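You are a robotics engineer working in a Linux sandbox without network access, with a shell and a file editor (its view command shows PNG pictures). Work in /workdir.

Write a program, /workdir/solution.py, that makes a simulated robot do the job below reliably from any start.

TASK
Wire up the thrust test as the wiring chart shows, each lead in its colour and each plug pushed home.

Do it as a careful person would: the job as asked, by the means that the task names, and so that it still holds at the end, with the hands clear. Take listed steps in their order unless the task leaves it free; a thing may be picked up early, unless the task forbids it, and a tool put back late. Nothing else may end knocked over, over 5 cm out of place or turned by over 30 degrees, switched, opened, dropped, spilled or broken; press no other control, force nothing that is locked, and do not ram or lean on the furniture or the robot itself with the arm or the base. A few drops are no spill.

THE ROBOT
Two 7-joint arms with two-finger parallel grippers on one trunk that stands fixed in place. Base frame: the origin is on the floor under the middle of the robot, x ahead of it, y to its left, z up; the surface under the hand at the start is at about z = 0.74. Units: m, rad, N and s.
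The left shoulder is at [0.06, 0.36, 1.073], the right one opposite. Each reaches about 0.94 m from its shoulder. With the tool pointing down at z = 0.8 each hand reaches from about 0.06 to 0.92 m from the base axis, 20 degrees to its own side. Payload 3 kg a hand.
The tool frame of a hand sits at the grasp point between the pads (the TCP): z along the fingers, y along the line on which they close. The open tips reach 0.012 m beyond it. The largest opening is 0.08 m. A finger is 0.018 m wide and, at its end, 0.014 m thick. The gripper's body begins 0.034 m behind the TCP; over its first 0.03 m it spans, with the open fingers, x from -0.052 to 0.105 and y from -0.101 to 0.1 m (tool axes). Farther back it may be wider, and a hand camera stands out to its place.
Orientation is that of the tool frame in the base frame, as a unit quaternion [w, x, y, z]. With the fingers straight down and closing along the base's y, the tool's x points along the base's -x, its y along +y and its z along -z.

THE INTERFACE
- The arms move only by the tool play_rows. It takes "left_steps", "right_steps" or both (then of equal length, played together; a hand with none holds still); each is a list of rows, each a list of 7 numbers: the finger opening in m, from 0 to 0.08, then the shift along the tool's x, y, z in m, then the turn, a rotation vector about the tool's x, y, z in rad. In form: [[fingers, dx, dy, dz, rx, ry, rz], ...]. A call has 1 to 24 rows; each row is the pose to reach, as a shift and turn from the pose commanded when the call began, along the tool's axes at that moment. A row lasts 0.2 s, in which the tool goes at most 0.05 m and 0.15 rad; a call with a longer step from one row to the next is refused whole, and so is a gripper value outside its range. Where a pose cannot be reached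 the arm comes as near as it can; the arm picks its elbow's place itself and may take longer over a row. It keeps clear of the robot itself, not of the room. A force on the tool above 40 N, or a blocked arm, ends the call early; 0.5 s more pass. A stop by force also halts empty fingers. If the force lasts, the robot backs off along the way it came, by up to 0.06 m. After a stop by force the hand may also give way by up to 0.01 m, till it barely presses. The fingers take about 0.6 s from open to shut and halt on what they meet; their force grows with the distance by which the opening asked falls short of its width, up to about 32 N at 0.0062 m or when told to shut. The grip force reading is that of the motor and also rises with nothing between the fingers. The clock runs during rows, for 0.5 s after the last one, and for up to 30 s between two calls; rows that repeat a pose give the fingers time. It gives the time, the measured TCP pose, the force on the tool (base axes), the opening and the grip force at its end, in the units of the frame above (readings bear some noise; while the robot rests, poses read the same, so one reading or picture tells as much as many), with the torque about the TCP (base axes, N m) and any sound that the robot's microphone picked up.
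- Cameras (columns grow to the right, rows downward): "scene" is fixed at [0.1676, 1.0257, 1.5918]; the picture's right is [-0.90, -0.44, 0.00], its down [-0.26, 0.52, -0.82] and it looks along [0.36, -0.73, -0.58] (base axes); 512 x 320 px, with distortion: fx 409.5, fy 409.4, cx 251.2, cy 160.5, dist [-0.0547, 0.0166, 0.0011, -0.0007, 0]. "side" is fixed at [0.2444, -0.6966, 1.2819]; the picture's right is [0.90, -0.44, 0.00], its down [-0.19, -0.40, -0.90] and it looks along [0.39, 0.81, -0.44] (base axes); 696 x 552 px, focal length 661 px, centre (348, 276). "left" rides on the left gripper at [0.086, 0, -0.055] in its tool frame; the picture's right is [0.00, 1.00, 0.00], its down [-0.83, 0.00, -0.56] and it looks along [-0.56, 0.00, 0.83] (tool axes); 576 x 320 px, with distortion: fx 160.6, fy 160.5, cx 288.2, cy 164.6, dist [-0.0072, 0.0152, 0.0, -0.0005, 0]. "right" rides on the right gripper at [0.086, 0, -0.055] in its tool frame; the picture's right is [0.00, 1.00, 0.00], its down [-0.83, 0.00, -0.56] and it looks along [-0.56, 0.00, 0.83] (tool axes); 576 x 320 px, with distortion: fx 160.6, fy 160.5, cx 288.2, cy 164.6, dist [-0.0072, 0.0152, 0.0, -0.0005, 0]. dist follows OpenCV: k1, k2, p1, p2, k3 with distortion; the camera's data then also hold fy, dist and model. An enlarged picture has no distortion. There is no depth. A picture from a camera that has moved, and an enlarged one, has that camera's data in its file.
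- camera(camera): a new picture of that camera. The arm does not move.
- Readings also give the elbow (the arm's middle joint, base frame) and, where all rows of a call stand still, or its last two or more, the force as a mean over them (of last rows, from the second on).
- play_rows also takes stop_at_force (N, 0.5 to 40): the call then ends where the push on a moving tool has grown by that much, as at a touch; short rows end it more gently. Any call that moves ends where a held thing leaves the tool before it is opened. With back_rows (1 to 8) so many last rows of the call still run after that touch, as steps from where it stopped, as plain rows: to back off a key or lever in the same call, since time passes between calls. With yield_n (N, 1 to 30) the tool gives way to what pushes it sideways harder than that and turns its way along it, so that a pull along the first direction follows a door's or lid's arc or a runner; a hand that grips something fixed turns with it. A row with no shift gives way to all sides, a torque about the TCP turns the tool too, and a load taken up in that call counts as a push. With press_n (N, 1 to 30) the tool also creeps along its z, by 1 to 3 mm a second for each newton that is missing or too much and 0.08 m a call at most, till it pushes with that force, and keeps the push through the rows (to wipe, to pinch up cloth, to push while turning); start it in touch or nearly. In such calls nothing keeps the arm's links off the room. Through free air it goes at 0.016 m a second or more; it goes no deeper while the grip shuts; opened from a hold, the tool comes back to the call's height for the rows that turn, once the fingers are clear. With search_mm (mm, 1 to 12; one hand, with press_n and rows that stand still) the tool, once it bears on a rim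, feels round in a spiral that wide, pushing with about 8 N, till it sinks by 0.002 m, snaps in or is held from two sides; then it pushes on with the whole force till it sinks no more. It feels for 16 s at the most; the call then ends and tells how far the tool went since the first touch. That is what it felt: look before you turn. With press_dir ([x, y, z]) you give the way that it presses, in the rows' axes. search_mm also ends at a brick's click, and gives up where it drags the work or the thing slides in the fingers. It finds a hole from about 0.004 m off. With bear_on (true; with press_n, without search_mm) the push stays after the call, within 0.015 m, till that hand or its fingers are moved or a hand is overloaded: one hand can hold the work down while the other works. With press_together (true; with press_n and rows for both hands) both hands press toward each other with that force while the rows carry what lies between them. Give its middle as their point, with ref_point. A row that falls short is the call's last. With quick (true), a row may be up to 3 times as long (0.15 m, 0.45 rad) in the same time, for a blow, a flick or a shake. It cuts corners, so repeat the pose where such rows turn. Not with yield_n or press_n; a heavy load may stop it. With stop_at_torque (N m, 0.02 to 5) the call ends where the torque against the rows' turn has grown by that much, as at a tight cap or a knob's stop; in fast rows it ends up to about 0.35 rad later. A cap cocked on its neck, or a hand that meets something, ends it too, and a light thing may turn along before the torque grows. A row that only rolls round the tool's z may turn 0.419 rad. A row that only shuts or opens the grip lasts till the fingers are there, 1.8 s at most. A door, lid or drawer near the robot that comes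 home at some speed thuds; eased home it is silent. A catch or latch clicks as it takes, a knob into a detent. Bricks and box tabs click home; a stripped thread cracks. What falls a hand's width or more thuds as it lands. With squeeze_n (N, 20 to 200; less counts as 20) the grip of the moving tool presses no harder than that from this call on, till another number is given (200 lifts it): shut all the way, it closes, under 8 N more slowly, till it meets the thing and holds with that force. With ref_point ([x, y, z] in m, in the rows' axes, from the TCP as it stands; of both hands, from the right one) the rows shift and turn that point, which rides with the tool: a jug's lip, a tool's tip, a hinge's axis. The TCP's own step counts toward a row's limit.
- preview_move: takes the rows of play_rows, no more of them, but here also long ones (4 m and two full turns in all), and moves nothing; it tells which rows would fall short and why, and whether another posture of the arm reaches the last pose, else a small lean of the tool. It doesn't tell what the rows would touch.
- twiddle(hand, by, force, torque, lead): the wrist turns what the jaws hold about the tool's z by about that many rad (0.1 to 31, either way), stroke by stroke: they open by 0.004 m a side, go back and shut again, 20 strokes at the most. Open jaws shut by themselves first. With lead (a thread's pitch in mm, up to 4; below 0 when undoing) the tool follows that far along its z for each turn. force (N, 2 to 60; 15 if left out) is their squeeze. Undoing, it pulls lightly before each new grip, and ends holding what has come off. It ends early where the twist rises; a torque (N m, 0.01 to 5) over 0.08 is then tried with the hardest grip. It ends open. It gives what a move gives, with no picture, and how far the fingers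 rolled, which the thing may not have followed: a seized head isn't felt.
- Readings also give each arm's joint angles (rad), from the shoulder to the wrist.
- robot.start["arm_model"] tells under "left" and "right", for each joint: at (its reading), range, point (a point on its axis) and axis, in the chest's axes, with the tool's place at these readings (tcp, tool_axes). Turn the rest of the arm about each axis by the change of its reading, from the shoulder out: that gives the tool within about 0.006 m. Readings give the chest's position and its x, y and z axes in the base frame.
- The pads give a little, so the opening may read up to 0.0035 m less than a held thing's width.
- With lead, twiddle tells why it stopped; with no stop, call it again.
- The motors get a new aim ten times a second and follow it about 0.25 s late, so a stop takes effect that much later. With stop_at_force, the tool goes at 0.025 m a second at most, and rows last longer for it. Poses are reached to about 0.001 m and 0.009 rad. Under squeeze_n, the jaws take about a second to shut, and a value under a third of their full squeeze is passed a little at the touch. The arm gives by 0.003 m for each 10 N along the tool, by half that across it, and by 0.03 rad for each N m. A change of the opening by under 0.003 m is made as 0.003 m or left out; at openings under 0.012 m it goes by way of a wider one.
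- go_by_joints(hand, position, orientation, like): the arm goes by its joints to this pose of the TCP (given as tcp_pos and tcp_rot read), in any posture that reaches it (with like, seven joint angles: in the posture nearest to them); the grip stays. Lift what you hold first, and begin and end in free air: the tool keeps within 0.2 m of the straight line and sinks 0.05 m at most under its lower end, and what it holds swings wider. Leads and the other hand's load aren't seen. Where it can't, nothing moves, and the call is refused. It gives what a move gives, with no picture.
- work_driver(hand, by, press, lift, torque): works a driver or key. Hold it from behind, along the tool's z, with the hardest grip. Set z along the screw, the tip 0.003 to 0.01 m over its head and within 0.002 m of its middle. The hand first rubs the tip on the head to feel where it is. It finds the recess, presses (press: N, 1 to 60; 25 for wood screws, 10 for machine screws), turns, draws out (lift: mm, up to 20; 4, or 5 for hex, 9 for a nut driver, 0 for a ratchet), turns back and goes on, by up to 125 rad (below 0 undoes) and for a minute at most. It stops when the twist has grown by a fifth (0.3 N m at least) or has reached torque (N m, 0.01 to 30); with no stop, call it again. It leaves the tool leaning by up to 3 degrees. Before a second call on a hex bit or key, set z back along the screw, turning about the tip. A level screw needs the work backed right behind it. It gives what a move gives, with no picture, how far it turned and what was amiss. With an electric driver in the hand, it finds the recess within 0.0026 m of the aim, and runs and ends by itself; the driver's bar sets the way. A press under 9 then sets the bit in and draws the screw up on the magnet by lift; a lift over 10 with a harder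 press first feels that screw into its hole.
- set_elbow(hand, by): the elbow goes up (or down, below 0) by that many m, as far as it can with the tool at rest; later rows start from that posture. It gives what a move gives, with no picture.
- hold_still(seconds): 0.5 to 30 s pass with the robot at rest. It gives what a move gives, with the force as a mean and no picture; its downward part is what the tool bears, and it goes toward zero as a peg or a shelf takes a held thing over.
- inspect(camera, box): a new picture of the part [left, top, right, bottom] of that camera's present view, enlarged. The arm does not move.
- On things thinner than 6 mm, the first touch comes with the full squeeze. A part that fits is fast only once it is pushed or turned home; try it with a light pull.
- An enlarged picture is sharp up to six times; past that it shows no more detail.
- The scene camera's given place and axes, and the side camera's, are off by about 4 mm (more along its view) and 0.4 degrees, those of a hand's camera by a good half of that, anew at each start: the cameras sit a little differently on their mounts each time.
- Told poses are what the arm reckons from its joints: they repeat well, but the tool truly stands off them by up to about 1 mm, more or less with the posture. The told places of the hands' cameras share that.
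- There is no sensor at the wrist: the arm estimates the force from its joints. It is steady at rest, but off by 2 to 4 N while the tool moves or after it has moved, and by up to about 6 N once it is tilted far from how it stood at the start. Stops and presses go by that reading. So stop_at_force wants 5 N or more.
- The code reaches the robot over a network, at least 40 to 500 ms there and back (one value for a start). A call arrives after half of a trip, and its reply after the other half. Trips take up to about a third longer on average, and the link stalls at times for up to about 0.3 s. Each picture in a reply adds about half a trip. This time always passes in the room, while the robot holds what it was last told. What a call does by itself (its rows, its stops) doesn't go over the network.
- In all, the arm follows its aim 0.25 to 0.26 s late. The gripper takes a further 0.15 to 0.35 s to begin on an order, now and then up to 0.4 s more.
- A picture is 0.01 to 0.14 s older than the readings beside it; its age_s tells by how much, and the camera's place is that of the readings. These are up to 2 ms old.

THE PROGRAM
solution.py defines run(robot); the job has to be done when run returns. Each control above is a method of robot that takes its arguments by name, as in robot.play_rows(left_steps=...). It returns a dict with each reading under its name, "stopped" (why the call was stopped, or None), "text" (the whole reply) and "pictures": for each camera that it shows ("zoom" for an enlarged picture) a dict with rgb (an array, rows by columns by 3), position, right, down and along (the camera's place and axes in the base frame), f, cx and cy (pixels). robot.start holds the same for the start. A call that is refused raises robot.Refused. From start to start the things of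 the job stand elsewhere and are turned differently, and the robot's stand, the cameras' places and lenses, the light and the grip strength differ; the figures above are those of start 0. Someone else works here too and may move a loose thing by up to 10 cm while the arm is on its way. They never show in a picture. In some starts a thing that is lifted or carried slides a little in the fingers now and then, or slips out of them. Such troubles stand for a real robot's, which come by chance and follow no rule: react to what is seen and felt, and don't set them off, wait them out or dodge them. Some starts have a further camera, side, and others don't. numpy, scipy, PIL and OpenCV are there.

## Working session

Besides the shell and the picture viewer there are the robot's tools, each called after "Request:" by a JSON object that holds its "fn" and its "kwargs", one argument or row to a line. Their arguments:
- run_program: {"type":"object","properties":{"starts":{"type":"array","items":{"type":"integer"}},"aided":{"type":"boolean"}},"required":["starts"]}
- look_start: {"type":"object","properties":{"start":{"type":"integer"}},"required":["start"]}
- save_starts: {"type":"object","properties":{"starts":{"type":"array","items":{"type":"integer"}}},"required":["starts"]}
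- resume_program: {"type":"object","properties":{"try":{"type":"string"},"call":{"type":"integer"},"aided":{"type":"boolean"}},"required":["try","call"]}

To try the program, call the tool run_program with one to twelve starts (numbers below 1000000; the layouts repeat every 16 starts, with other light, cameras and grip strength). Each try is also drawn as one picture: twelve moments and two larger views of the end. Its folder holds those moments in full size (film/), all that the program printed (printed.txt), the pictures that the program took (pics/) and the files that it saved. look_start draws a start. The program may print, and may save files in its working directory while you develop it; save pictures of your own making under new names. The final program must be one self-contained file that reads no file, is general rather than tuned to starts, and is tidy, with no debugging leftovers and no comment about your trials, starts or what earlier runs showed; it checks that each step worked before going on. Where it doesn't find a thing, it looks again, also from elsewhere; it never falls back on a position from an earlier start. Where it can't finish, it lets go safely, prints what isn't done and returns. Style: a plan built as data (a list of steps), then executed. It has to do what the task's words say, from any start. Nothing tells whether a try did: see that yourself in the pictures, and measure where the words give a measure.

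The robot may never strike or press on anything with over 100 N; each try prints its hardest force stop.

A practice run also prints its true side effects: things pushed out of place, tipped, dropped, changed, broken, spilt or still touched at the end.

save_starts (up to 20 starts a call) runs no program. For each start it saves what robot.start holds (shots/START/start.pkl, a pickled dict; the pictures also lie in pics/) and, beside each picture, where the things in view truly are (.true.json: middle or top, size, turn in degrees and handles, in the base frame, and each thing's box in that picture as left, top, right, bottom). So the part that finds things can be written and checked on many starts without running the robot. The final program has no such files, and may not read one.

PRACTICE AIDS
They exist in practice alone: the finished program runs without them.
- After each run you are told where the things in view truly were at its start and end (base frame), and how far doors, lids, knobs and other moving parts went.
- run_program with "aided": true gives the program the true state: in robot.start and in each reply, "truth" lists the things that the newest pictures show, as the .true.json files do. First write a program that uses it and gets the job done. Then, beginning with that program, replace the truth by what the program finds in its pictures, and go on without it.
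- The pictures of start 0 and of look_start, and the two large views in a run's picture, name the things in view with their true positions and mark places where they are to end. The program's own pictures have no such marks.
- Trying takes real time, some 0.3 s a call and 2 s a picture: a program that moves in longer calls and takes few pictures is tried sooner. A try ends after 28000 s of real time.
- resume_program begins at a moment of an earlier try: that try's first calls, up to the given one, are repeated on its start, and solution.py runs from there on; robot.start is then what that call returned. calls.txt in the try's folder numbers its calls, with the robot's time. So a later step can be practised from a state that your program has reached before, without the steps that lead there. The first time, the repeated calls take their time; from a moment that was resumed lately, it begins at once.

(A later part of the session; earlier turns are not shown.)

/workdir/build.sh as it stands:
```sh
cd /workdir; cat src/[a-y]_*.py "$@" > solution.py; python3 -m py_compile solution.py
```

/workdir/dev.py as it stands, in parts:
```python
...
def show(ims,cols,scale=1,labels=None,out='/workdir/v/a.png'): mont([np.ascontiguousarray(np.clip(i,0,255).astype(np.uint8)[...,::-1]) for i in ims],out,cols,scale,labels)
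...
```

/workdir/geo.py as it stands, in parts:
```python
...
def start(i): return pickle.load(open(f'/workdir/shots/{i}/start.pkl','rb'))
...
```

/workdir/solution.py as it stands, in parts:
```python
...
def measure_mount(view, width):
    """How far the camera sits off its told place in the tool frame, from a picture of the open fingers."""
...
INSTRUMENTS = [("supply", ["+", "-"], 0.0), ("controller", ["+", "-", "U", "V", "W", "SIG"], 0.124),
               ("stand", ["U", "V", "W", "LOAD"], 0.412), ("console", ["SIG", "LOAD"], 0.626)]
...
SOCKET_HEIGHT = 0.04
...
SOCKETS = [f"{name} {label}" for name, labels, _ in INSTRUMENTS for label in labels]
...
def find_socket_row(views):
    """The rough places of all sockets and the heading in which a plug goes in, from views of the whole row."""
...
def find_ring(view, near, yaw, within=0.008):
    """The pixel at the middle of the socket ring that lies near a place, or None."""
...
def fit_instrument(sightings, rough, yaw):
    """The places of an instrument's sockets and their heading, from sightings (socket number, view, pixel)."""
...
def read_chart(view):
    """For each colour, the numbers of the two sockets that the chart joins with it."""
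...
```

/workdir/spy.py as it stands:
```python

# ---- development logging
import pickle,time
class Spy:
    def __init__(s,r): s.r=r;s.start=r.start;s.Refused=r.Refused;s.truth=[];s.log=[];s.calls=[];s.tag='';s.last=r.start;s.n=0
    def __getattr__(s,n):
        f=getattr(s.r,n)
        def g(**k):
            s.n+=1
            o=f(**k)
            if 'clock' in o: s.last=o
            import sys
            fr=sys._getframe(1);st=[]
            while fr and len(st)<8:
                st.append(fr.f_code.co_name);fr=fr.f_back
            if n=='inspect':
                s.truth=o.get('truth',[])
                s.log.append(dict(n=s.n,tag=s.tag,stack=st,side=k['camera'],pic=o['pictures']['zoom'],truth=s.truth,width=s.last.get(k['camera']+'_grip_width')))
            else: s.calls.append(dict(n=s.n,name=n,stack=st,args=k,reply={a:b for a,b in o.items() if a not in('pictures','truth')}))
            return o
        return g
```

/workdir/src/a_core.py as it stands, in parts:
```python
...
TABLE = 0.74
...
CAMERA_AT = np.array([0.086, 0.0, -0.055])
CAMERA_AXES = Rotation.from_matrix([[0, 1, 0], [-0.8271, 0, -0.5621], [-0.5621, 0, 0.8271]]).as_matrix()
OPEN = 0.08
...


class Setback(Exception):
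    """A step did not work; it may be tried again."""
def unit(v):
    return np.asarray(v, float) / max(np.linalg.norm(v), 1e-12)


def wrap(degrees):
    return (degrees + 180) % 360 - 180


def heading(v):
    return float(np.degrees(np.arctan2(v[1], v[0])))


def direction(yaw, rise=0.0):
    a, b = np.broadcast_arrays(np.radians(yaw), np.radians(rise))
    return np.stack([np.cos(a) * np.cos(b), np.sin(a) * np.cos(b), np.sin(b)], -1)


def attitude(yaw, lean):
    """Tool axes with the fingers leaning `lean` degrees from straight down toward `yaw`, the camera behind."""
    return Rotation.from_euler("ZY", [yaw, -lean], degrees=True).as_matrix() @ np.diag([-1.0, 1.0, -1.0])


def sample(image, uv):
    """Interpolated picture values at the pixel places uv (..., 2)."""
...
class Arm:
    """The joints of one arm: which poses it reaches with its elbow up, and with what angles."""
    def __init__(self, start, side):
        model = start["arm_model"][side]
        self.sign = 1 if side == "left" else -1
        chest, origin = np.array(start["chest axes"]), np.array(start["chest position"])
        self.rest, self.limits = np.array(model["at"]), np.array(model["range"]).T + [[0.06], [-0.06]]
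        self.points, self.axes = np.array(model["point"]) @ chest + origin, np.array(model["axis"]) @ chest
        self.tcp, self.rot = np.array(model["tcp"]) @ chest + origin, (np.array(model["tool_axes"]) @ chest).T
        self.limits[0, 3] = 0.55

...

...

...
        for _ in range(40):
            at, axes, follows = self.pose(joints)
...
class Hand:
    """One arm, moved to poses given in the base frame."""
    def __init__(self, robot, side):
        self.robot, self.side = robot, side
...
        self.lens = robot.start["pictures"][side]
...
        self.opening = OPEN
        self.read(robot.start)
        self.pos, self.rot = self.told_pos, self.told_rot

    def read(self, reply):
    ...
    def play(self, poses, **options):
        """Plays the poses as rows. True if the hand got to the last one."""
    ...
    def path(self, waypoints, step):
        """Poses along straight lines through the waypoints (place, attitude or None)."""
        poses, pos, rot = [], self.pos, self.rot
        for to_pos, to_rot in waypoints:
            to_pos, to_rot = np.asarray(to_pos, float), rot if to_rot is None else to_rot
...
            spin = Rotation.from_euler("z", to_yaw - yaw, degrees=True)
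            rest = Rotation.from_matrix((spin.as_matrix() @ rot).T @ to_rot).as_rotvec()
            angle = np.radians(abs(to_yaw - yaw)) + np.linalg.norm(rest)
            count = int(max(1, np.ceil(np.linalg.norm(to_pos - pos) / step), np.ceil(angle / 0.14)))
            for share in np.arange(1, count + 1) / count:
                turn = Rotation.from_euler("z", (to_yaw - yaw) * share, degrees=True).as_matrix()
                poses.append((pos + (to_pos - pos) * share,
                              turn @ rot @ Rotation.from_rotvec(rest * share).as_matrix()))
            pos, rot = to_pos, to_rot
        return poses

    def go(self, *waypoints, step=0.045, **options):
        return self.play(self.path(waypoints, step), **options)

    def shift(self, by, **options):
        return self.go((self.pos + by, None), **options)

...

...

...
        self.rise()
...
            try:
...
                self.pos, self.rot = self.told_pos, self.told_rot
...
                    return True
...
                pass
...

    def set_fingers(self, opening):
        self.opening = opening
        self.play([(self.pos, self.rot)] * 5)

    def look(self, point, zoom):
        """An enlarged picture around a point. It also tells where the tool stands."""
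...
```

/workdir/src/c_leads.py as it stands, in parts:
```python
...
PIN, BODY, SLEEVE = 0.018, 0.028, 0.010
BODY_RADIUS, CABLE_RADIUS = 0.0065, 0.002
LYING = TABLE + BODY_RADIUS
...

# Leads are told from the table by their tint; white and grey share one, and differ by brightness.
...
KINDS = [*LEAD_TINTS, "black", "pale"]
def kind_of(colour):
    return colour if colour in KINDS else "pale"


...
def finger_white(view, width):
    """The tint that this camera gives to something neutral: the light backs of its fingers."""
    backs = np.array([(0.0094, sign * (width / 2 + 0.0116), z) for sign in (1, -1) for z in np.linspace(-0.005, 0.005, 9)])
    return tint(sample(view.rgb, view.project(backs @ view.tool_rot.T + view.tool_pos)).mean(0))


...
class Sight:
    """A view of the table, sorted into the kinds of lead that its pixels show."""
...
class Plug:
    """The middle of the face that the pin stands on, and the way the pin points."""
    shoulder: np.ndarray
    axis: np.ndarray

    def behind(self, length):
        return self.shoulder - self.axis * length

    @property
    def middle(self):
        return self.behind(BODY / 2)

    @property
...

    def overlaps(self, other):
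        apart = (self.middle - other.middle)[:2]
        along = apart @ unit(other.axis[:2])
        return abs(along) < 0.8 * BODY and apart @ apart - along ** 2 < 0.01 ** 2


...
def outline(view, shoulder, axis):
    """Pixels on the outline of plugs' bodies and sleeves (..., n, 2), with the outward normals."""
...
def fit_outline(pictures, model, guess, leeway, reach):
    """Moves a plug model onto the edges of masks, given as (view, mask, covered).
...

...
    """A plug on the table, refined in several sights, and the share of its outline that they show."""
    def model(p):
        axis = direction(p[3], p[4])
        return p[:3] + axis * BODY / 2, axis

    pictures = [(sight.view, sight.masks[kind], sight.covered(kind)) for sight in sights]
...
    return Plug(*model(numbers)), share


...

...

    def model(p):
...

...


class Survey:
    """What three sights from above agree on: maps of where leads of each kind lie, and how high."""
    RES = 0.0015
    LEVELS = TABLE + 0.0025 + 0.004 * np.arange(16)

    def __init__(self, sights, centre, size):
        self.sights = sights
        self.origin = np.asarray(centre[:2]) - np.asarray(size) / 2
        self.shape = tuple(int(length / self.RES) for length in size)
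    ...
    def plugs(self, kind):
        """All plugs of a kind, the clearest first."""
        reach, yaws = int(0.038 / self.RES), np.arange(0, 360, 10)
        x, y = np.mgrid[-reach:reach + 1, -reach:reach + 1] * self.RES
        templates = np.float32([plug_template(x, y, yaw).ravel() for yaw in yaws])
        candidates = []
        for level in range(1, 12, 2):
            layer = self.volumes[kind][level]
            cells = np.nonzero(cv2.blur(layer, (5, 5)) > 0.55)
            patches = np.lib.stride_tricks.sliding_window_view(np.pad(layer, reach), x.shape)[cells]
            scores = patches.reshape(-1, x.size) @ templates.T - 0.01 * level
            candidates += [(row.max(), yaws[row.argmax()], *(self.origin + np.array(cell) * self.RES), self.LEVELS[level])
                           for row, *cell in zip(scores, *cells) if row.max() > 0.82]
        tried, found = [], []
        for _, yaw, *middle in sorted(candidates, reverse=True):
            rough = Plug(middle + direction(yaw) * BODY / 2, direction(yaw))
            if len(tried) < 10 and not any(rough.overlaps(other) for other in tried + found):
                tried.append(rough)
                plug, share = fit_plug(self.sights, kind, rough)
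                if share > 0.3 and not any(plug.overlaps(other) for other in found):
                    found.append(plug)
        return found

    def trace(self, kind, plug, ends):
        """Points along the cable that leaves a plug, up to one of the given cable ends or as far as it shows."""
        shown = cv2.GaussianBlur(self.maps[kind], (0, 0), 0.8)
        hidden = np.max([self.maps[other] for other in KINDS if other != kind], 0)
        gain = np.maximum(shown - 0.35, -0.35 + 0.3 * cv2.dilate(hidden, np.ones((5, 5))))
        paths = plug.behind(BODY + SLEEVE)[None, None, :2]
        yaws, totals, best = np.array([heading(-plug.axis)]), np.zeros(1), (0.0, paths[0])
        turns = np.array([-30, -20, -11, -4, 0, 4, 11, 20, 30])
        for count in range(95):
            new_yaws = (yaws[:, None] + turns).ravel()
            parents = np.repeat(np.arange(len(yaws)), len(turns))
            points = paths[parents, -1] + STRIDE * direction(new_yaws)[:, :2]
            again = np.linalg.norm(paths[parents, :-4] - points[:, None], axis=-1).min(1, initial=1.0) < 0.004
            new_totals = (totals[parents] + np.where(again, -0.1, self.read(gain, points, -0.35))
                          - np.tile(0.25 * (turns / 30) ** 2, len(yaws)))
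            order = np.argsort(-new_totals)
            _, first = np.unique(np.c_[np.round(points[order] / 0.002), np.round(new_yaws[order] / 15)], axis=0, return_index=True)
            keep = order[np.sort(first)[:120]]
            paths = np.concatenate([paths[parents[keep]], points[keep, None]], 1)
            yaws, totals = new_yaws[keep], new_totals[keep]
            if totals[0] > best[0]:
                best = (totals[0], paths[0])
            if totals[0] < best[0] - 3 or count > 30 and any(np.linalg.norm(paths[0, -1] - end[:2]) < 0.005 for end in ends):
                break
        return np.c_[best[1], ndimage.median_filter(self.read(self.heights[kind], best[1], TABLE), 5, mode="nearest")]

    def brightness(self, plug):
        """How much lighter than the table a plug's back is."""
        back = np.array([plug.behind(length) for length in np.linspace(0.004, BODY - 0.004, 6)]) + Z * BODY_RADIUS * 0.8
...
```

```bash
cd /workdir; python3 - <<'E'
s=open('src/c_leads.py').read()
s=s.replace("found.append(plug); plug.dbg=(score,share)","found.append(plug)").replace("for score, yaw, *middle in sorted","for _, yaw, *middle in sorted")
a=s.index("def fit_plug(");b=s.index("class Survey")
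s=s[:a]+'''def fit_plug(sights, kind, plug, leeway=(0.005, 0.005, 0.003, 10, 5), reach=0.003):
    """A plug on the table, refined in several sights, and the share of its outline that they show."""
    def model(p):
        axis = direction(p[3], p[4])
        return p[:3] + axis * BODY / 2, axis

    pictures = [(sight.view, sight.masks[kind], sight.covered(kind)) for sight in sights]
    numbers, share = fit_outline(pictures, model, [*plug.middle, heading(plug.axis), plug.pitch], np.array(leeway), reach)
    return Plug(*model(numbers)), share


def fit_hold(sight, kind, expected):
    """Where a plug sits between the fingers (tool frame), from a sight with the table behind it; None if none shows."""
    view, mask, covered = sight.view, sight.masks[kind], sight.covered(kind)
    above = np.cross(expected.axis, -Y)
    pivot = expected.behind(GRIP_BEHIND)

    def in_tool(p):
        turn = np.radians(p[..., 2:])
        axis = expected.axis * np.cos(turn) + above * np.sin(turn)
        return pivot + expected.axis * p[..., :1] + above * p[..., 1:2] + axis * GRIP_BEHIND, axis

    def model(p):
        shoulder, axis = in_tool(p)
        return shoulder @ view.tool_rot.T + view.tool_pos, axis @ view.tool_rot.T

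    leeway = np.array([0.002, 0.002, 8])
    grid = np.mgrid[-8:9:2, -6:9.1:0.5, -45:46:2].reshape(3, -1).T * [0.001, 0.001, 1]
    uv, normals = outline(view, *model(grid))
    inner, outer = uv - 3 * normals, uv + 3 * normals
    absent = (1 - sample(mask, inner)) * (1 - sample(covered, inner))
    score = np.mean(sample(mask, inner) * (1 - sample(np.maximum(mask, covered), outer)) - 0.5 * absent, 1)
    guess = grid[np.argmax(score - 0.012 * np.linalg.norm(grid / leeway, axis=1))]
    numbers, share = fit_outline([(view, mask, covered)], model, guess, leeway * [0.5, 1, 1], 0.0015)
    return Plug(*in_tool(numbers)) if share > 0.15 else None


'''+s[b:]
s=s.replace('''    def overlaps(self''','''    @property
    def pitch(self):
        return float(np.degrees(np.arcsin(np.clip(self.axis[2], -1, 1))))

    def overlaps(self''')
s=s.replace("LYING = TABLE + BODY_RADIUS\n","LYING = TABLE + BODY_RADIUS\nSTRIDE = 0.004\nGRIP_BEHIND = 0.017\n")
s=s.replace("        stride = 0.004\n","").replace("stride * direction","STRIDE * direction")
open('src/c_leads.py','w').write(s)

s=open('src/a_core.py').read()
s=s.replace('''    def solve(self, pos, rot, joints=None):
        """Joint angles for a pose, starting from the given ones, or None where it is out of reach."""
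        joints = self.rest if joints is None else joints
''','''    def yaw(self, rot):
        """The heading of an attitude, counted within the range that this wrist turns through."""
        return wrap(heading(rot[:, 1]) - 90 + 60 * self.sign) - 60 * self.sign

    def solve(self, pos, rot):
        """Joint angles for a pose, or None where it is out of reach."""
        joints = self.rest.copy()
        joints[6] += np.radians(self.yaw(rot) - self.yaw(self.rot)) * self.axes[6, 2]
''')
s=s.replace('''        model = start["arm_model"][side]
''','''        model = start["arm_model"][side]
        self.sign = 1 if side == "left" else -1
''')
s=s.replace('''        self.sign = 1 if side == "left" else -1
        self.lens = robot.start["pictures"][side]
        self.home_joints = list(robot.start[side + "_joint angles"])
        self.mount_error = np.zeros(3)
''','''        self.arm = Arm(robot.start, side)
        self.lens = robot.start["pictures"][side]
        self.mount_error, self.white = np.zeros(3), np.zeros(3)
''')
s=s.replace("yaw, to_yaw = (wrap(heading(r[:, 1]) - 90 + 60 * self.sign) - 60 * self.sign for r in (rot, to_rot))","yaw, to_yaw = self.arm.yaw(rot), self.arm.yaw(to_rot)")
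s=s.replace('''    def set_fingers(self, opening):''','''    def reaches(self, pos, rot):
        return self.arm.solve(pos, rot) is not None

    def rise(self):
        """Straight up to where nothing on the bench is in the way."""
        if self.pos[2] < FREE_HEIGHT - 0.005:
            self.shift(Z * (FREE_HEIGHT - self.pos[2]))

    def travel(self, pos, rot):
        """Through the free air to a pose there, arriving with the elbow up."""
        self.rise()
        joints = self.arm.solve(pos, rot)
        if joints is not None:
            x, y, z, w = Rotation.from_matrix(rot).as_quat()
            try:
                self.read(self.robot.go_by_joints(hand=self.side, position=pos.tolist(), orientation=[w, x, y, z],
                                                  like=joints.tolist()))
                self.pos, self.rot = self.told_pos, self.told_rot
                if np.linalg.norm(self.pos - pos) < 0.005:
                    return True
            except self.robot.Refused:
                pass
        return self.go((pos, rot))

    def set_fingers(self, opening):''')
s=s.replace("OPEN = 0.08\n","OPEN = 0.08\nFREE_HEIGHT = TABLE + 0.19\n")
open('src/a_core.py','w').write(s)
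E
cat > src/d_bench.py <<'E'
# ---------------------------------------------------------------- the bench

def hand_points(opening):
    """Points on the hand's lower edges and corners, in the tool frame."""
    profiles = [([(-0.025, -0.034), (0.025, -0.034), (-0.031, -0.046), (0.031, -0.046), (-0.031, -0.1), (0.031, -0.1)], 0.101),
                ([(-0.04, -0.047), (-0.052, -0.047), (-0.052, -0.06), (-0.052, -0.082)], 0.035),
                ([(0.096, -0.049), (0.105, -0.068), (0.09, -0.09)], 0.02),
                ([(-0.009, 0.012), (0.009, 0.012)], opening / 2 + 0.014),
                ([(-0.011, -0.015), (0.011, -0.015)], opening / 2 + 0.024)]
    return np.array([(x, y, z) for corners, half in profiles for x, z in corners for y in np.linspace(-half, half, 7)])


@dataclass
class Bench:
    """The row of instruments: the sockets' places and the heading in which plugs go in."""
    sockets: np.ndarray
    yaw: float

    @property
    def inward(self):
        return direction(self.yaw)

    @property
    def leftward(self):
        return direction(self.yaw + 90)

    def gap(self, points):
        """How far in front of the instruments points lie."""
        return (self.sockets.mean(0) - points) @ self.inward

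    def left(self, points):
        """How far left of the row's middle points lie."""
        return (points - self.sockets.mean(0)) @ self.leftward

    def place(self, gap, left, z):
        return (self.sockets.mean(0) - self.inward * gap + self.leftward * left) * [1, 1, 0] + Z * z

    def seated(self, socket):
        return Plug(self.sockets[socket], self.inward)

    def room(self, pos, rot, opening):
        """How far a hand that comes straight down to a pose stays off the instruments and the plugs in them."""
        points = hand_points(opening) @ rot.T + pos
        gap, height = self.gap(points), points[:, 2] - TABLE
        return min(np.maximum(gap, height - 0.108).min(), np.maximum(gap - BODY - SLEEVE, height - 0.047).min())


E
cat > src/e_job.py <<'E'
# ---------------------------------------------------------------- taking hold

LEAN = 22
PLUG_OPENING, CABLE_OPENING = 0.023, 0.015
STAGING_GAP = 0.145
CARRY_HEIGHT = TABLE + 0.105


@dataclass
class Grip:
    """A way to take a lead: by a plug's body, or by the cable `behind` its shoulder."""
    hand: Hand
    point: np.ndarray
    forward: float
    yaw: float
    lean: float
    behind: float

    @property
    def on_plug(self):
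        return self.behind < BODY

    @property
    def opening(self):
        return PLUG_OPENING if self.on_plug else CABLE_OPENING

    @property
    def rot(self):
        return attitude(self.yaw, self.lean)

    @property
    def pos(self):
        lean = np.radians(self.lean)
        lowest = TABLE + 0.012 * np.cos(lean) + 0.009 * np.sin(abs(lean)) + (0.0006 if self.on_plug else -0.0002)
        z = max(lowest, self.point[2] + 0.005)
        return np.r_[self.point[:2], z] - direction(self.yaw) * (z - self.point[2]) * np.tan(lean)


def clutter(survey, kind, point, forward, on_plug):
    """The area in square millimetres that other things take where the fingers, and a plug, need room."""
    half = (PLUG_OPENING if on_plug else CABLE_OPENING) / 2 + 0.0155
    along, aside = np.mgrid[-0.024:0.039:0.0015, -half:half:0.0015]
    points = point + along[..., None] * direction(forward) + aside[..., None] * direction(forward + 90)
    needed = (np.abs(along) < 0.012) | (on_plug & (np.abs(aside) < 0.007))
    own = np.abs(aside) < (0.011 if on_plug else 0.007)
    pin = on_plug & (along > GRIP_BEHIND - 0.002) & (np.abs(aside) < 0.005)
    taken = np.any([(survey.read(survey.maps[other], points) > 0.45) & ~(own & (other == kind)) for other in KINDS], 0)
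    return float(np.sum(taken & needed & ~pin)) * 1.5 ** 2


@dataclass
class End:
    """A loose end of a lead: its plug and the cable behind it."""
    plug: Plug
    cable: np.ndarray

    def spot(self, index):
        """A point on the cable, and the heading there toward the plug."""
        near = self.cable[max(index - 2, 0):index + 3]
        return near.mean(0) if 2 <= index < len(self.cable) - 2 else self.cable[index], heading(near[0] - near[-1])


# ---------------------------------------------------------------- the job

class Job:
    """The steps of the wiring, and what they have found out."""

    def __init__(self, robot):
        self.robot = robot
        self.left, self.right = self.hands = [Hand(robot, "left"), Hand(robot, "right")]
        self.parked = set()
        self.bench, self.chart, self.aims = None, None, {hand: {} for hand in self.hands}
        self.seated, self.last_seen, self.lengths = {}, {}, {}
        self.white_above = None

    # ---- moving and looking

    def park(self, hand):
        if hand not in self.parked:
            hand.travel(np.array([0.42, 0.5 * hand.arm.sign, 1.05]), attitude(0, 0))
            self.parked.add(hand)

    def use(self, hand):
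        self.park(self.right if hand is self.left else self.left)
        self.parked.discard(hand)
        return hand

    def hand_for(self, point):
        """The hand to look at a place with: the one at work, unless the place lies well on the other side."""
        return max(self.hands, key=lambda hand: point[1] * hand.arm.sign + (0 if hand in self.parked else 0.2))

    def sight(self, hand, point, zoom):
        return Sight(hand.look(point, zoom), hand, self.bench)

    def survey(self, centre, height=0.32):
        """Looks at the table around a place from three sides."""
        hand, sights = self.use(self.hand_for(centre)), []
        centre = np.r_[centre[:2], TABLE]
        for back, aside in ((0.12, 0.24), (0.45, 0.0), (0.12, -0.24)):
            rot = attitude(self.bench.yaw, np.degrees(np.arctan(back)) - 19)
            pos = centre + height * (Z - back * self.bench.inward + aside * self.bench.leftward) - rot @ CAMERA_AT
            hand.go((pos, rot)) if sights else hand.travel(pos, rot)
            sights.append(self.sight(hand, centre, 1.8))
        return Survey(sights, centre, (1.25 * height, 1.5 * height))

    # ---- getting to know the bench

    def calibrate(self, side):
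        hand = self.use(getattr(self, side))
        hand.travel(np.array([0.55, 0.25 * hand.arm.sign, 1.0]), attitude(0, -10))
        hand.mount_error = np.zeros(3)
        view = hand.look(hand.pos, 2.5)
        hand.mount_error = measure_mount(view, hand.width)
        view.pos = view.pos + view.tool_rot @ hand.mount_error
        hand.white = finger_white(view, hand.width)

    def find_instruments(self):
        views = []
        for hand in self.hands:
            self.use(hand).travel(np.array([0.55, 0.05 + 0.2 * hand.arm.sign, FREE_HEIGHT]), attitude(0, 25))
            views += [hand.look([0.79, hand.pos[1] + aside, TABLE + SOCKET_HEIGHT], 3) for aside in (-0.11, 0.11)]
        self.bench = Bench(*find_socket_row(views))

    def measure_sockets(self, side):
        """Sees from close by, as this arm reckons them, the sockets that it reaches."""
        hand, bench = self.use(getattr(self, side)), self.bench
        rot = attitude(bench.yaw, 25)
        near = [k for k, socket in enumerate(bench.sockets) if socket[1] * hand.arm.sign > -0.07]
        first, last = bench.left(bench.sockets[[near[0], near[-1]]])
        sightings = []
        for count, left in enumerate(np.linspace(first - 0.02, last + 0.02, 6)):
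            pos = bench.place(0.075, left, TABLE + 0.105)
            if not count:
                hand.travel(np.r_[pos[:2], FREE_HEIGHT], rot)
            hand.go((pos, rot))
            view = hand.look(bench.place(0, left, TABLE + SOCKET_HEIGHT), 2)
            rings = [(k, find_ring(view, socket, bench.yaw)) for k, socket in enumerate(bench.sockets)
                     if abs(bench.left(socket) - left) < 0.11]
            sightings += [(k, view, pixel) for k, pixel in rings if pixel is not None]
        first = 0
        for _, labels, _ in INSTRUMENTS:
            own = range(first, first + len(labels))
            if any(k in near for k in own):
                places, _ = fit_instrument([(k - first, view, pixel) for k, view, pixel in sightings if k in own],
                                           bench.sockets[own], bench.yaw)
                self.aims[hand].update({k: place for k, place in zip(own, places) if k in near})
                bench.sockets[own] = places
            first += len(labels)

    def study_chart(self):
        hand = self.use(self.hand_for(self.bench.sockets.mean(0)))
        hand.travel(self.bench.place(0.17, 0, 1.2), attitude(self.bench.yaw, 45))
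        self.chart = read_chart(hand.look(self.bench.place(-0.18, 0, 1.04), 2.3))

    def find_leads(self):
        """Notes where each lead lies, and how light the white one is against the grey one."""
        pale = []
        for left in (0.3, 0.08, -0.14, -0.34):
            survey = self.survey(self.bench.place(0.17, left, TABLE))
            for kind in KINDS:
                for plug in survey.plugs(kind):
                    if abs(self.bench.left(plug.middle) - left) < 0.125 or abs(left) > 0.2 and left * (self.bench.left(plug.middle) - left) > 0:
                        if kind == "pale":
                            pale.append((survey.brightness(plug), plug.middle))
                        else:
                            self.last_seen[kind] = plug.middle
        pale.sort(key=lambda entry: entry[0])
        if len(pale) < 2 or pale[-1][0] - pale[0][0] < 0.1:
            raise Setback("the white and the grey lead were not told apart")
        self.white_above = (pale[0][0] + pale[-1][0]) / 2
        self.last_seen.update(grey=pale[0][1], white=pale[-1][1])

    # ---- finding a lead

    def anchor(self, colour):
        """Where the cable leaves the lead's one plug that is in already, if there is one."""
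        return next((self.bench.seated(k).behind(BODY + SLEEVE) for k in self.chart[colour] if k in self.seated), None)

    def ends_in(self, survey, colour):
        """The loose ends of a lead that a survey shows, from left to right."""
        kind = kind_of(colour)
        fixed = [self.bench.seated(k) for k in self.seated]
        plugs = [plug for plug in survey.plugs(kind)
                 if not any(np.linalg.norm(plug.middle - other.middle) < 0.015 for other in fixed)]
        stops = [plug.behind(BODY + SLEEVE) for plug in plugs + fixed]
        ends = [End(plug, survey.trace(kind, plug, stops[:k] + stops[k + 1:])) for k, plug in enumerate(plugs)]
        other = {"white": "grey", "grey": "white"}.get(colour)
        if other and not all(k in self.seated for k in self.chart[other]):
            sign = 1 if colour == "white" else -1
            ends = sorted((end for end in ends if sign * (survey.brightness(end.plug) - self.white_above) > 0),
                          key=lambda end: -sign * survey.brightness(end.plug))
        ends = ends[:sum(k not in self.seated for k in self.chart[colour])]
        return sorted(ends, key=lambda end: -self.bench.left(end.plug.middle))

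    def locate(self, colour):
        """A survey with the lead's loose ends near its middle, and those ends."""
        bench = self.bench
        sockets = bench.sockets[list(self.chart[colour])].mean(0)
        seen = self.last_seen.get(colour, sockets)
        places = [(max(bench.gap(seen), 0.16), bench.left(seen))]
        places += [(gap, bench.left(seen) + aside) for gap in (0.16, 0.32) for aside in (0.17, -0.17, 0.0)]
        places += [(0.2, left) for left in (0.36, 0.12, -0.12, -0.36)]
        wanted = sum(k not in self.seated for k in self.chart[colour])
        for count in range(len(places)):
            gap, left = places.pop(0)
            centre = bench.place(gap, np.clip(left, -0.45, 0.45), TABLE)
            survey = self.survey(centre)
            ends = self.ends_in(survey, colour)
            if ends:
                middle = self.last_seen[colour] = np.mean([end.plug.middle for end in ends], 0)
                off = max(abs(bench.left(middle) - left), 1.5 * (bench.gap(middle) - gap))
                if (len(ends) == wanted or count) and (off < 0.12 or count > 2):
                    return survey, ends
                places.insert(0, (max(bench.gap(middle), 0.16), bench.left(middle)))
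        raise Setback(f"no loose plug of the {colour} lead was found")

    # ---- handling a lead

    def can_take(self, grip, survey, colour, allowed=6):
        return (self.bench.room(grip.pos, grip.rot, grip.opening) > 0.006
                and clutter(survey, kind_of(colour), grip.point, grip.forward, grip.on_plug) <= allowed
                and grip.hand.reaches(grip.pos, grip.rot))

    def plug_grip(self, hand, plug, turn=0, lean=LEAN):
        forward = heading(plug.axis)
        return Grip(hand, plug.behind(GRIP_BEHIND), forward, forward + turn, lean, GRIP_BEHIND)

    def take(self, grip, colour, plug=None):
        """Closes the fingers on a plug or a cable. A plug is looked at once more on the way down."""
        hand, kind = self.use(grip.hand), kind_of(colour)
        upright = attitude(grip.yaw, 0)
        hand.travel(np.r_[grip.pos[:2], FREE_HEIGHT], upright)
        hand.opening = grip.opening
        if grip.on_plug:
            if abs(plug.middle[2] - LYING) < 0.004 and abs(plug.pitch) < 10:
                level = direction(heading(plug.axis))
                plug = Plug(np.r_[plug.middle[:2], LYING] + level * BODY / 2, level)
            hand.go((grip.pos + Z * 0.13, upright))
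            sights = [self.sight(hand, plug.middle, 3)]
            hand.go((grip.pos + Z * 0.095, grip.rot))
            sights.append(self.sight(hand, plug.middle, 3))
            plug, share = fit_plug(sights, kind, plug, (0.005, 0.005, 0.0005, 8, 1.5), 0.005)
            if share < 0.35:
                raise Setback(f"the {colour} plug is no longer where it was seen")
            grip = self.plug_grip(hand, plug, grip.yaw - grip.forward, grip.lean)
        if not hand.go((grip.pos + Z * 0.095, grip.rot), (grip.pos + Z * 0.05, None), step=0.025):
            raise Setback(f"the hand did not get above the {colour} lead")
        hand.go((grip.pos, grip.rot), stop_at_force=8)
        if hand.told_pos[2] > grip.pos[2] + 0.004:
            raise Setback(f"the hand met something on its way down to the {colour} lead")
        hand.set_fingers(0.0)
        low, high = (0.0095, 0.0138) if grip.on_plug else (0.0006, 0.0048)
        if not low < hand.width < high:
            raise Setback(f"the fingers closed to {hand.width * 1000:.1f} mm at the {colour} lead")
        return grip, plug

    def let_go(self, hand):
        """Opens the fingers a little and lifts the hand clear."""
        if hand.opening < CABLE_OPENING:
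            hand.set_fingers(PLUG_OPENING if hand.width > 0.006 else CABLE_OPENING)
            hand.go((hand.pos + Z * 0.03 - hand.rot[:, 2] * [1, 1, 0] * 0.015, None), step=0.012)
        hand.opening = OPEN if hand.pos[2] > CARRY_HEIGHT else hand.opening
        hand.rise()
        hand.opening = OPEN

    def drag(self, grip, colour, waypoints):
        """Moves what the hand holds through the waypoints, sets it down and lets go."""
        hand = grip.hand
        options = {"step": 0.02} if self.anchor(colour) is None else {"stop_at_force": 7}
        hand.go(*waypoints, **options)
        hand.go((np.r_[hand.pos[:2], min(grip.pos[2], TABLE + 0.016) + 0.001], None), stop_at_force=6)
        self.let_go(hand)

    def pull_back(self, colour):
        """Draws a lead away from the instruments, so that no plugged lead comes to hang over its plugs."""
        survey, ends = self.locate(colour)
        bench = self.bench
        way = STAGING_GAP - min(bench.gap(end.plug.shoulder) for end in ends)
        if way < 0.025:
            return
        end = max(ends, key=lambda end: len(end.cable))
        for index in sorted(range(2, len(end.cable) - 2), key=lambda index: -bench.gap(end.cable[index])):
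            point, forward = end.spot(index)
            hand = self.hand_for(point)
            for yaw in sorted((forward, forward + 180), key=lambda yaw: abs(wrap(yaw + 30 * hand.arm.sign))):
                grip = Grip(hand, point, forward, yaw, 0, BODY + SLEEVE + index * STRIDE)
                if self.can_take(grip, survey, colour):
                    self.take(grip, colour)
                    lifted = grip.pos + Z * 0.015
                    self.drag(grip, colour, [(lifted - bench.inward * 0.01, None), (lifted - bench.inward * way, None)])
                    self.last_seen[colour] = self.last_seen[colour] - bench.inward * way
                    return

    def free_place(self, survey, colour, socket, behind):
        """Where a plug's shoulder should be laid so that it is easy to take for its socket."""
        bench, anchor, kind = self.bench, self.anchor(colour), kind_of(colour)
        aim = bench.left(bench.sockets[socket])

        def cost(shoulder):
            total = 3 * abs(bench.gap(shoulder) - STAGING_GAP + 0.02) + abs(bench.left(shoulder) - aim)
            total += min(0.3, 0.01 * clutter(survey, kind, shoulder - bench.inward * GRIP_BEHIND, bench.yaw, True))
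            if anchor is not None:
                held = max(behind, BODY + SLEEVE)
                slack = self.lengths.get(colour, 0.27) - (held - BODY - SLEEVE) - 0.05
                total += 20 * max(0.0, np.linalg.norm(shoulder - bench.inward * held - anchor) - slack)
            return total

        return sorted((bench.place(gap, aim + aside, LYING) for gap in np.arange(0.08, 0.24, 0.015)
                       for aside in np.arange(-0.2, 0.201, 0.015)), key=cost)

    def rearrange(self, survey, colour, end, socket):
        """Moves a plug that cannot be taken as it lies to a free place, by its body or by its cable."""
        bench = self.bench
        spots = [(end.plug.behind(GRIP_BEHIND), heading(end.plug.axis), GRIP_BEHIND)]
        spots += [(*end.spot(k), BODY + SLEEVE + k * STRIDE) for k in range(3, min(len(end.cable) - 2, 40))]
        hands = sorted(self.hands, key=lambda hand: -hand.arm.sign * end.plug.middle[1])
        for allowed in (6, 40):
            for point, forward, behind in spots:
                grips = [Grip(hand, point, forward, forward + turn, 0, behind) for hand in hands for turn in (0, 180)]
                grips = [grip for grip in grips if self.can_take(grip, survey, colour, allowed)]
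                for shoulder in self.free_place(survey, colour, socket, behind)[:60:3] if grips else []:
                    for grip in grips:
                        turn = wrap(bench.yaw - forward)
                        target = Grip(grip.hand, shoulder - bench.inward * behind, bench.yaw, grip.yaw + turn, 0, behind)
                        swing = grip.hand.arm.yaw(target.rot) - grip.hand.arm.yaw(grip.rot)
                        if (abs(swing - turn) < 1 and bench.room(target.pos, target.rot, grip.opening) > 0.01
                                and grip.hand.reaches(target.pos, target.rot)):
                            grip, _ = self.take(grip, colour, end.plug)
                            out = grip.pos - direction(forward) * (0 if grip.on_plug else 0.035) + Z * 0.003
                            if bench.room(out, grip.rot, grip.opening) < 0.006:
                                out = grip.pos
                            self.drag(grip, colour, [(out, None), (out + Z * 0.045, None), (target.pos + Z * 0.045, target.rot)])
                            self.last_seen[colour] = shoulder
                            return
        raise Setback(f"the {colour} lead cannot be taken anywhere")

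    def look_at_hold(self, hand, colour, expected):
        """Where the plug sits between the fingers, seen against the table."""
        yaw = hand.arm.yaw(hand.rot)
        hand.go((np.r_[hand.pos[:2], TABLE + 0.06], None), (np.r_[hand.pos[:2], TABLE + 0.075], attitude(yaw, -5)), step=0.02)
        hold = fit_hold(self.sight(hand, hand.pos + hand.rot @ expected.middle, 3.5), kind_of(colour), expected)
        if hold is None or hand.width < 0.009:
            raise Setback(f"the {colour} plug does not show between the fingers")
        return hold

    def insert(self, hand, colour, socket, hold):
        """Carries the held plug to its socket and pushes it in until it clicks."""
        bench = self.bench
        lean = np.degrees(np.arctan2(hold.axis[2], -hold.axis[0]))
        rot = attitude(bench.yaw, np.clip(lean, 18, 34))
        home = self.aims[hand][socket] + bench.inward * PIN / 2 - rot @ hold.behind(-PIN / 2)
        fingers = bench.gap(hand_points(0.013)[-28:] @ rot.T + home).min()
        print(f"   lean {lean:.1f} hold {np.round(hold.shoulder * 1000, 1)} fingers {fingers * 1000:.1f}")
        if not 13 < lean < 39 or fingers < 0.002:
            raise Setback(f"the {colour} plug sits askew in the fingers")
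        before = home - bench.inward * (PIN + 0.005)
        options = {"step": 0.025} if self.anchor(colour) is None else {"stop_at_force": 9}
        if not hand.go((np.r_[hand.pos[:2], CARRY_HEIGHT], None),
                       (np.r_[before[:2], CARRY_HEIGHT] - bench.inward * 0.01, rot), **options):
            raise Setback(f"the {colour} plug did not get to its socket")
        if not hand.go((before + Z * 0.02, rot), (before, rot), stop_at_force=8):
            raise Setback(f"the {colour} plug met something in front of its socket")
        hand.look(hand.pos + rot @ hold.middle, 4)
        hand.go((before, rot), (home, rot), stop_at_force=8)
        heard, push = hand.heard, (rot.T @ bench.inward).tolist()
        print(f"   touch {(home - hand.told_pos) @ bench.inward * 1000:.1f}", hand.force.round(0), hand.heard)
        if (home - hand.told_pos) @ bench.inward > 0.011:
            hand.play([(hand.pos, hand.rot)] * 4, press_n=12, press_dir=push, search_mm=5)
            heard += hand.heard
            hand.pos, hand.rot = hand.told_pos, hand.told_rot
            print(f"   search {(home - hand.told_pos) @ bench.inward * 1000:.1f}", hand.force.round(0), hand.heard)
        for force in (22, 30):
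            if "snap" not in heard and (home - hand.told_pos) @ bench.inward < 0.011:
                hand.play([(hand.pos, hand.rot)] * 10, press_n=force, press_dir=push)
                heard += hand.heard
                hand.pos, hand.rot = hand.told_pos, hand.told_rot
                print(f"   press {force} {(home - hand.told_pos) @ bench.inward * 1000:.1f}", hand.force.round(0), hand.heard)
        if "snap" not in heard and (home - hand.told_pos) @ bench.inward < 0.011:
            hand.shift(bench.inward * 0.012, stop_at_force=36)
            heard += hand.heard
            print(f"   shove {(home - hand.told_pos) @ bench.inward * 1000:.1f}", hand.force.round(0), hand.heard)
        if "snap" not in heard:
            hand.go((before, rot), step=0.01)
            raise Setback(f"the {colour} plug did not click into {SOCKETS[socket]}")
        self.seated[socket] = colour

    def pairings(self, colour, ends):
        """Which loose end may go into which socket next without crossing the lead's legs, the shortest way first."""
        sockets = [k for k in self.chart[colour] if k not in self.seated]
        if len(ends) < len(sockets):
            return [(ends[0], min(sockets, key=lambda k: np.linalg.norm(self.bench.sockets[k] - ends[0].plug.shoulder)))]
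        outward = [sign * (self.bench.sockets[k] - end.plug.shoulder) @ self.bench.leftward
                   for sign, end, k in zip((1, -1), ends, sockets)]
        return [(ends[k], sockets[k]) for k in np.argsort(outward) if outward[k] >= min(-0.02, max(outward))]

    def plug_in(self, colour):
        """Does the next thing for a lead: plugs in an end, or lays it where it can be taken."""
        survey, ends = self.locate(colour)
        if len(ends) == 2 and np.linalg.norm(ends[0].cable[-1] - ends[1].cable[0]) < 0.012:
            self.lengths[colour] = STRIDE * len(ends[0].cable)
        pairings = self.pairings(colour, ends)
        for end, socket in pairings:
            print(f"{colour} -> {socket}: gap {self.bench.gap(end.plug.shoulder):.3f} off {self.bench.left(end.plug.shoulder) - self.bench.left(self.bench.sockets[socket]):.3f} yaw {heading(end.plug.axis):.0f} z {end.plug.middle[2]:.3f}",
                  "clutter", clutter(survey, kind_of(colour), end.plug.behind(GRIP_BEHIND), heading(end.plug.axis), True))
            for hand in sorted(self.hands, key=lambda hand: -hand.arm.sign * self.bench.sockets[socket, 1]):
                if socket in self.aims[hand] and self.bench.gap(end.plug.behind(-PIN)) > BODY + SLEEVE + 0.006:
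                    for turn in (0, -12, 12):
                        grip = self.plug_grip(hand, end.plug, turn)
                        if self.can_take(grip, survey, colour):
                            return self.carry_in(grip, colour, end.plug, socket, [other for other in ends if other is not end])
        print("   rearrange")
        self.rearrange(survey, colour, *pairings[0])

    def carry_in(self, grip, colour, plug, socket, others):
        grip, plug = self.take(grip, colour, plug)
        hand = grip.hand
        along = unit(hand.rot.T @ direction(grip.yaw, plug.pitch) * [1, 0, 1])
        expected = Plug(hand.rot.T @ (grip.point - hand.pos) * [1, 0, 1] + along * GRIP_BEHIND, along)
        self.robot.tag = ("hold", colour, expected.shoulder, expected.axis)
        hold = self.look_at_hold(hand, colour, expected)
        self.robot.tag = ""
        self.insert(hand, colour, socket, hold)
        self.let_go(hand)
        if others:
            self.last_seen[colour] = 0.7 * others[0].plug.middle + 0.3 * self.bench.seated(socket).behind(0.1)

    def recover(self, colour=None):
        """After a setback: lays down whatever a hand holds and lifts the hands clear."""
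        for hand in self.hands:
            if hand.opening == 0 and hand.pos[2] > TABLE + 0.02:
                back = self.bench.inward * max(0.0, 0.11 - self.bench.gap(hand.pos))
                hand.go((hand.pos - back / 3, None), (np.r_[(hand.pos - back)[:2], hand.pos[2]], None), stop_at_force=7)
                if colour:
                    self.last_seen[colour] = hand.pos
                hand.go((np.r_[hand.pos[:2], TABLE + 0.017], attitude(hand.arm.yaw(hand.rot), LEAN)), stop_at_force=6)
            self.let_go(hand)

    def wire(self, colour):
        for _ in range(12):
            if all(k in self.seated for k in self.chart[colour]):
                return
            try:
                self.plug_in(colour)
            except Setback as setback:
                print(f"Trying again: {setback}.")
                self.recover(colour)
        raise Setback(f"the {colour} lead is not plugged in")

    def clear(self):
        for hand in self.hands:
            self.park(hand)


ORDER = ["grey", "white", "yellow", "blue", "black", "red", "green"]
PLAN = [("calibrate", "right"), ("calibrate", "left"), ("find_instruments",), ("measure_sockets", "right"),
        ("measure_sockets", "left"), ("study_chart",), ("find_leads",),
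        *[("pull_back", colour) for colour in ("red", "green", "black", "yellow", "blue", "white", "grey")],
        *[("wire", colour) for colour in ORDER], ("clear",)]


def run(robot):
    job = Job(robot)
    for name, *arguments in PLAN:
        try:
            getattr(job, name)(*arguments)
        except Setback as setback:
            print(f"{name} {arguments}: {setback}")
            job.recover()
    print("seated", sorted(job.seated))
    return job
E
cat > devrun.py <<'E'
real_run=run
def run(robot):
    spy=Spy(robot);J=[]
    init=Job.__init__
    def init2(s,r): init(s,r);J.append(s)
    Job.__init__=init2
    import builtins
    p=builtins.print;lines=[]
    builtins.print=lambda *a,**k:lines.append('[%d %.0fs] '%(spy.n,spy.last['clock'])+' '.join(map(str,a)))
    try: real_run(spy)
    finally:
        builtins.print=p
        open('notes.txt','w').write('\n'.join(lines)+'\n')
        p(len(lines),'lines;',sum('again' in l for l in lines),'retries;',lines[-1] if lines else '')
        pickle.dump((spy.log,spy.calls,J[0].bench.__dict__ if J[0].bench else None),open('log.pkl','wb'))
E
bash build.sh spy.py devrun.py; wc -l solution.py
```

```text
1317 solution.py
```

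Request:
{"fn": "run_program", "kwargs": {
  "starts": [3],
  "aided": true
}}

```text
start 3: the program ran to its end; ended at 2874 s after 1880 calls; force stops 4, the hardest at 59 N; side effects: none; picture: runs/010_start3/film.png
truly, at the start (base frame, m): black lead middle [0.651, 0.309, 0.743]; black plug middle [0.726, 0.371, 0.746], turned -65.0 degrees; black plug middle [0.747, 0.324, 0.746], turned -65.0 degrees; green lead middle [0.613, 0.226, 0.742]; green plug middle [0.71, 0.273, 0.746], turned -78.0 degrees; green plug middle [0.72, 0.222, 0.746], turned -78.0 degrees; red lead middle [0.671, 0.148, 0.743]; red plug middle [0.763, 0.179, 0.746], turned -87.0 degrees; red plug middle [0.766, 0.127, 0.746], turned -87.0 degrees; yellow lead middle [0.654, 0.075, 0.742]; yellow plug middle [0.754, 0.055, 0.746], turned -116.0 degrees; yellow plug middle [0.732, 0.008, 0.746], turned -116.0 degrees; white lead middle [0.637, -0.067, 0.742]; white plug middle [0.751, -0.052, 0.746], turned -96.0 degrees; white plug middle [0.745, -0.104, 0.746], turned -96.0 degrees; blue lead middle [0.639, -0.196, 0.743]
truly, at the end (base frame, m): black lead middle [0.673, 0.292, 0.753]; black plug middle [0.8, 0.333, 0.78], turned -90.0 degrees; black plug middle [0.673, 0.17, 0.747], turned -137.0 degrees; green lead middle [0.723, 0.004, 0.77]; green plug middle [0.8, 0.123, 0.78], turned -90.0 degrees; green plug middle [0.8, -0.122, 0.78], turned -90.0 degrees; red lead middle [0.711, 0.312, 0.767]; red plug middle [0.8, 0.376, 0.78], turned -90.0 degrees; red plug middle [0.8, 0.252, 0.78], turned -90.0 degrees; yellow lead middle [0.577, 0.022, 0.753]; yellow plug middle [0.66, 0.039, 0.75], turned -139.0 degrees; yellow plug middle [0.621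, -0.026, 0.747], turned 164.0 degrees; white lead middle [0.721, -0.103, 0.759]; white plug middle [0.798, 0.037, 0.78], turned -89.0 degrees; white plug middle [0.798, -0.248, 0.78], turned -91.0 degrees; blue lead middle [0.69, 0.057, 0.759]
254 lines; 50 retries; [1880 2874s] seated [0, 1, 2, 5, 6, 7, 10, 12]
```

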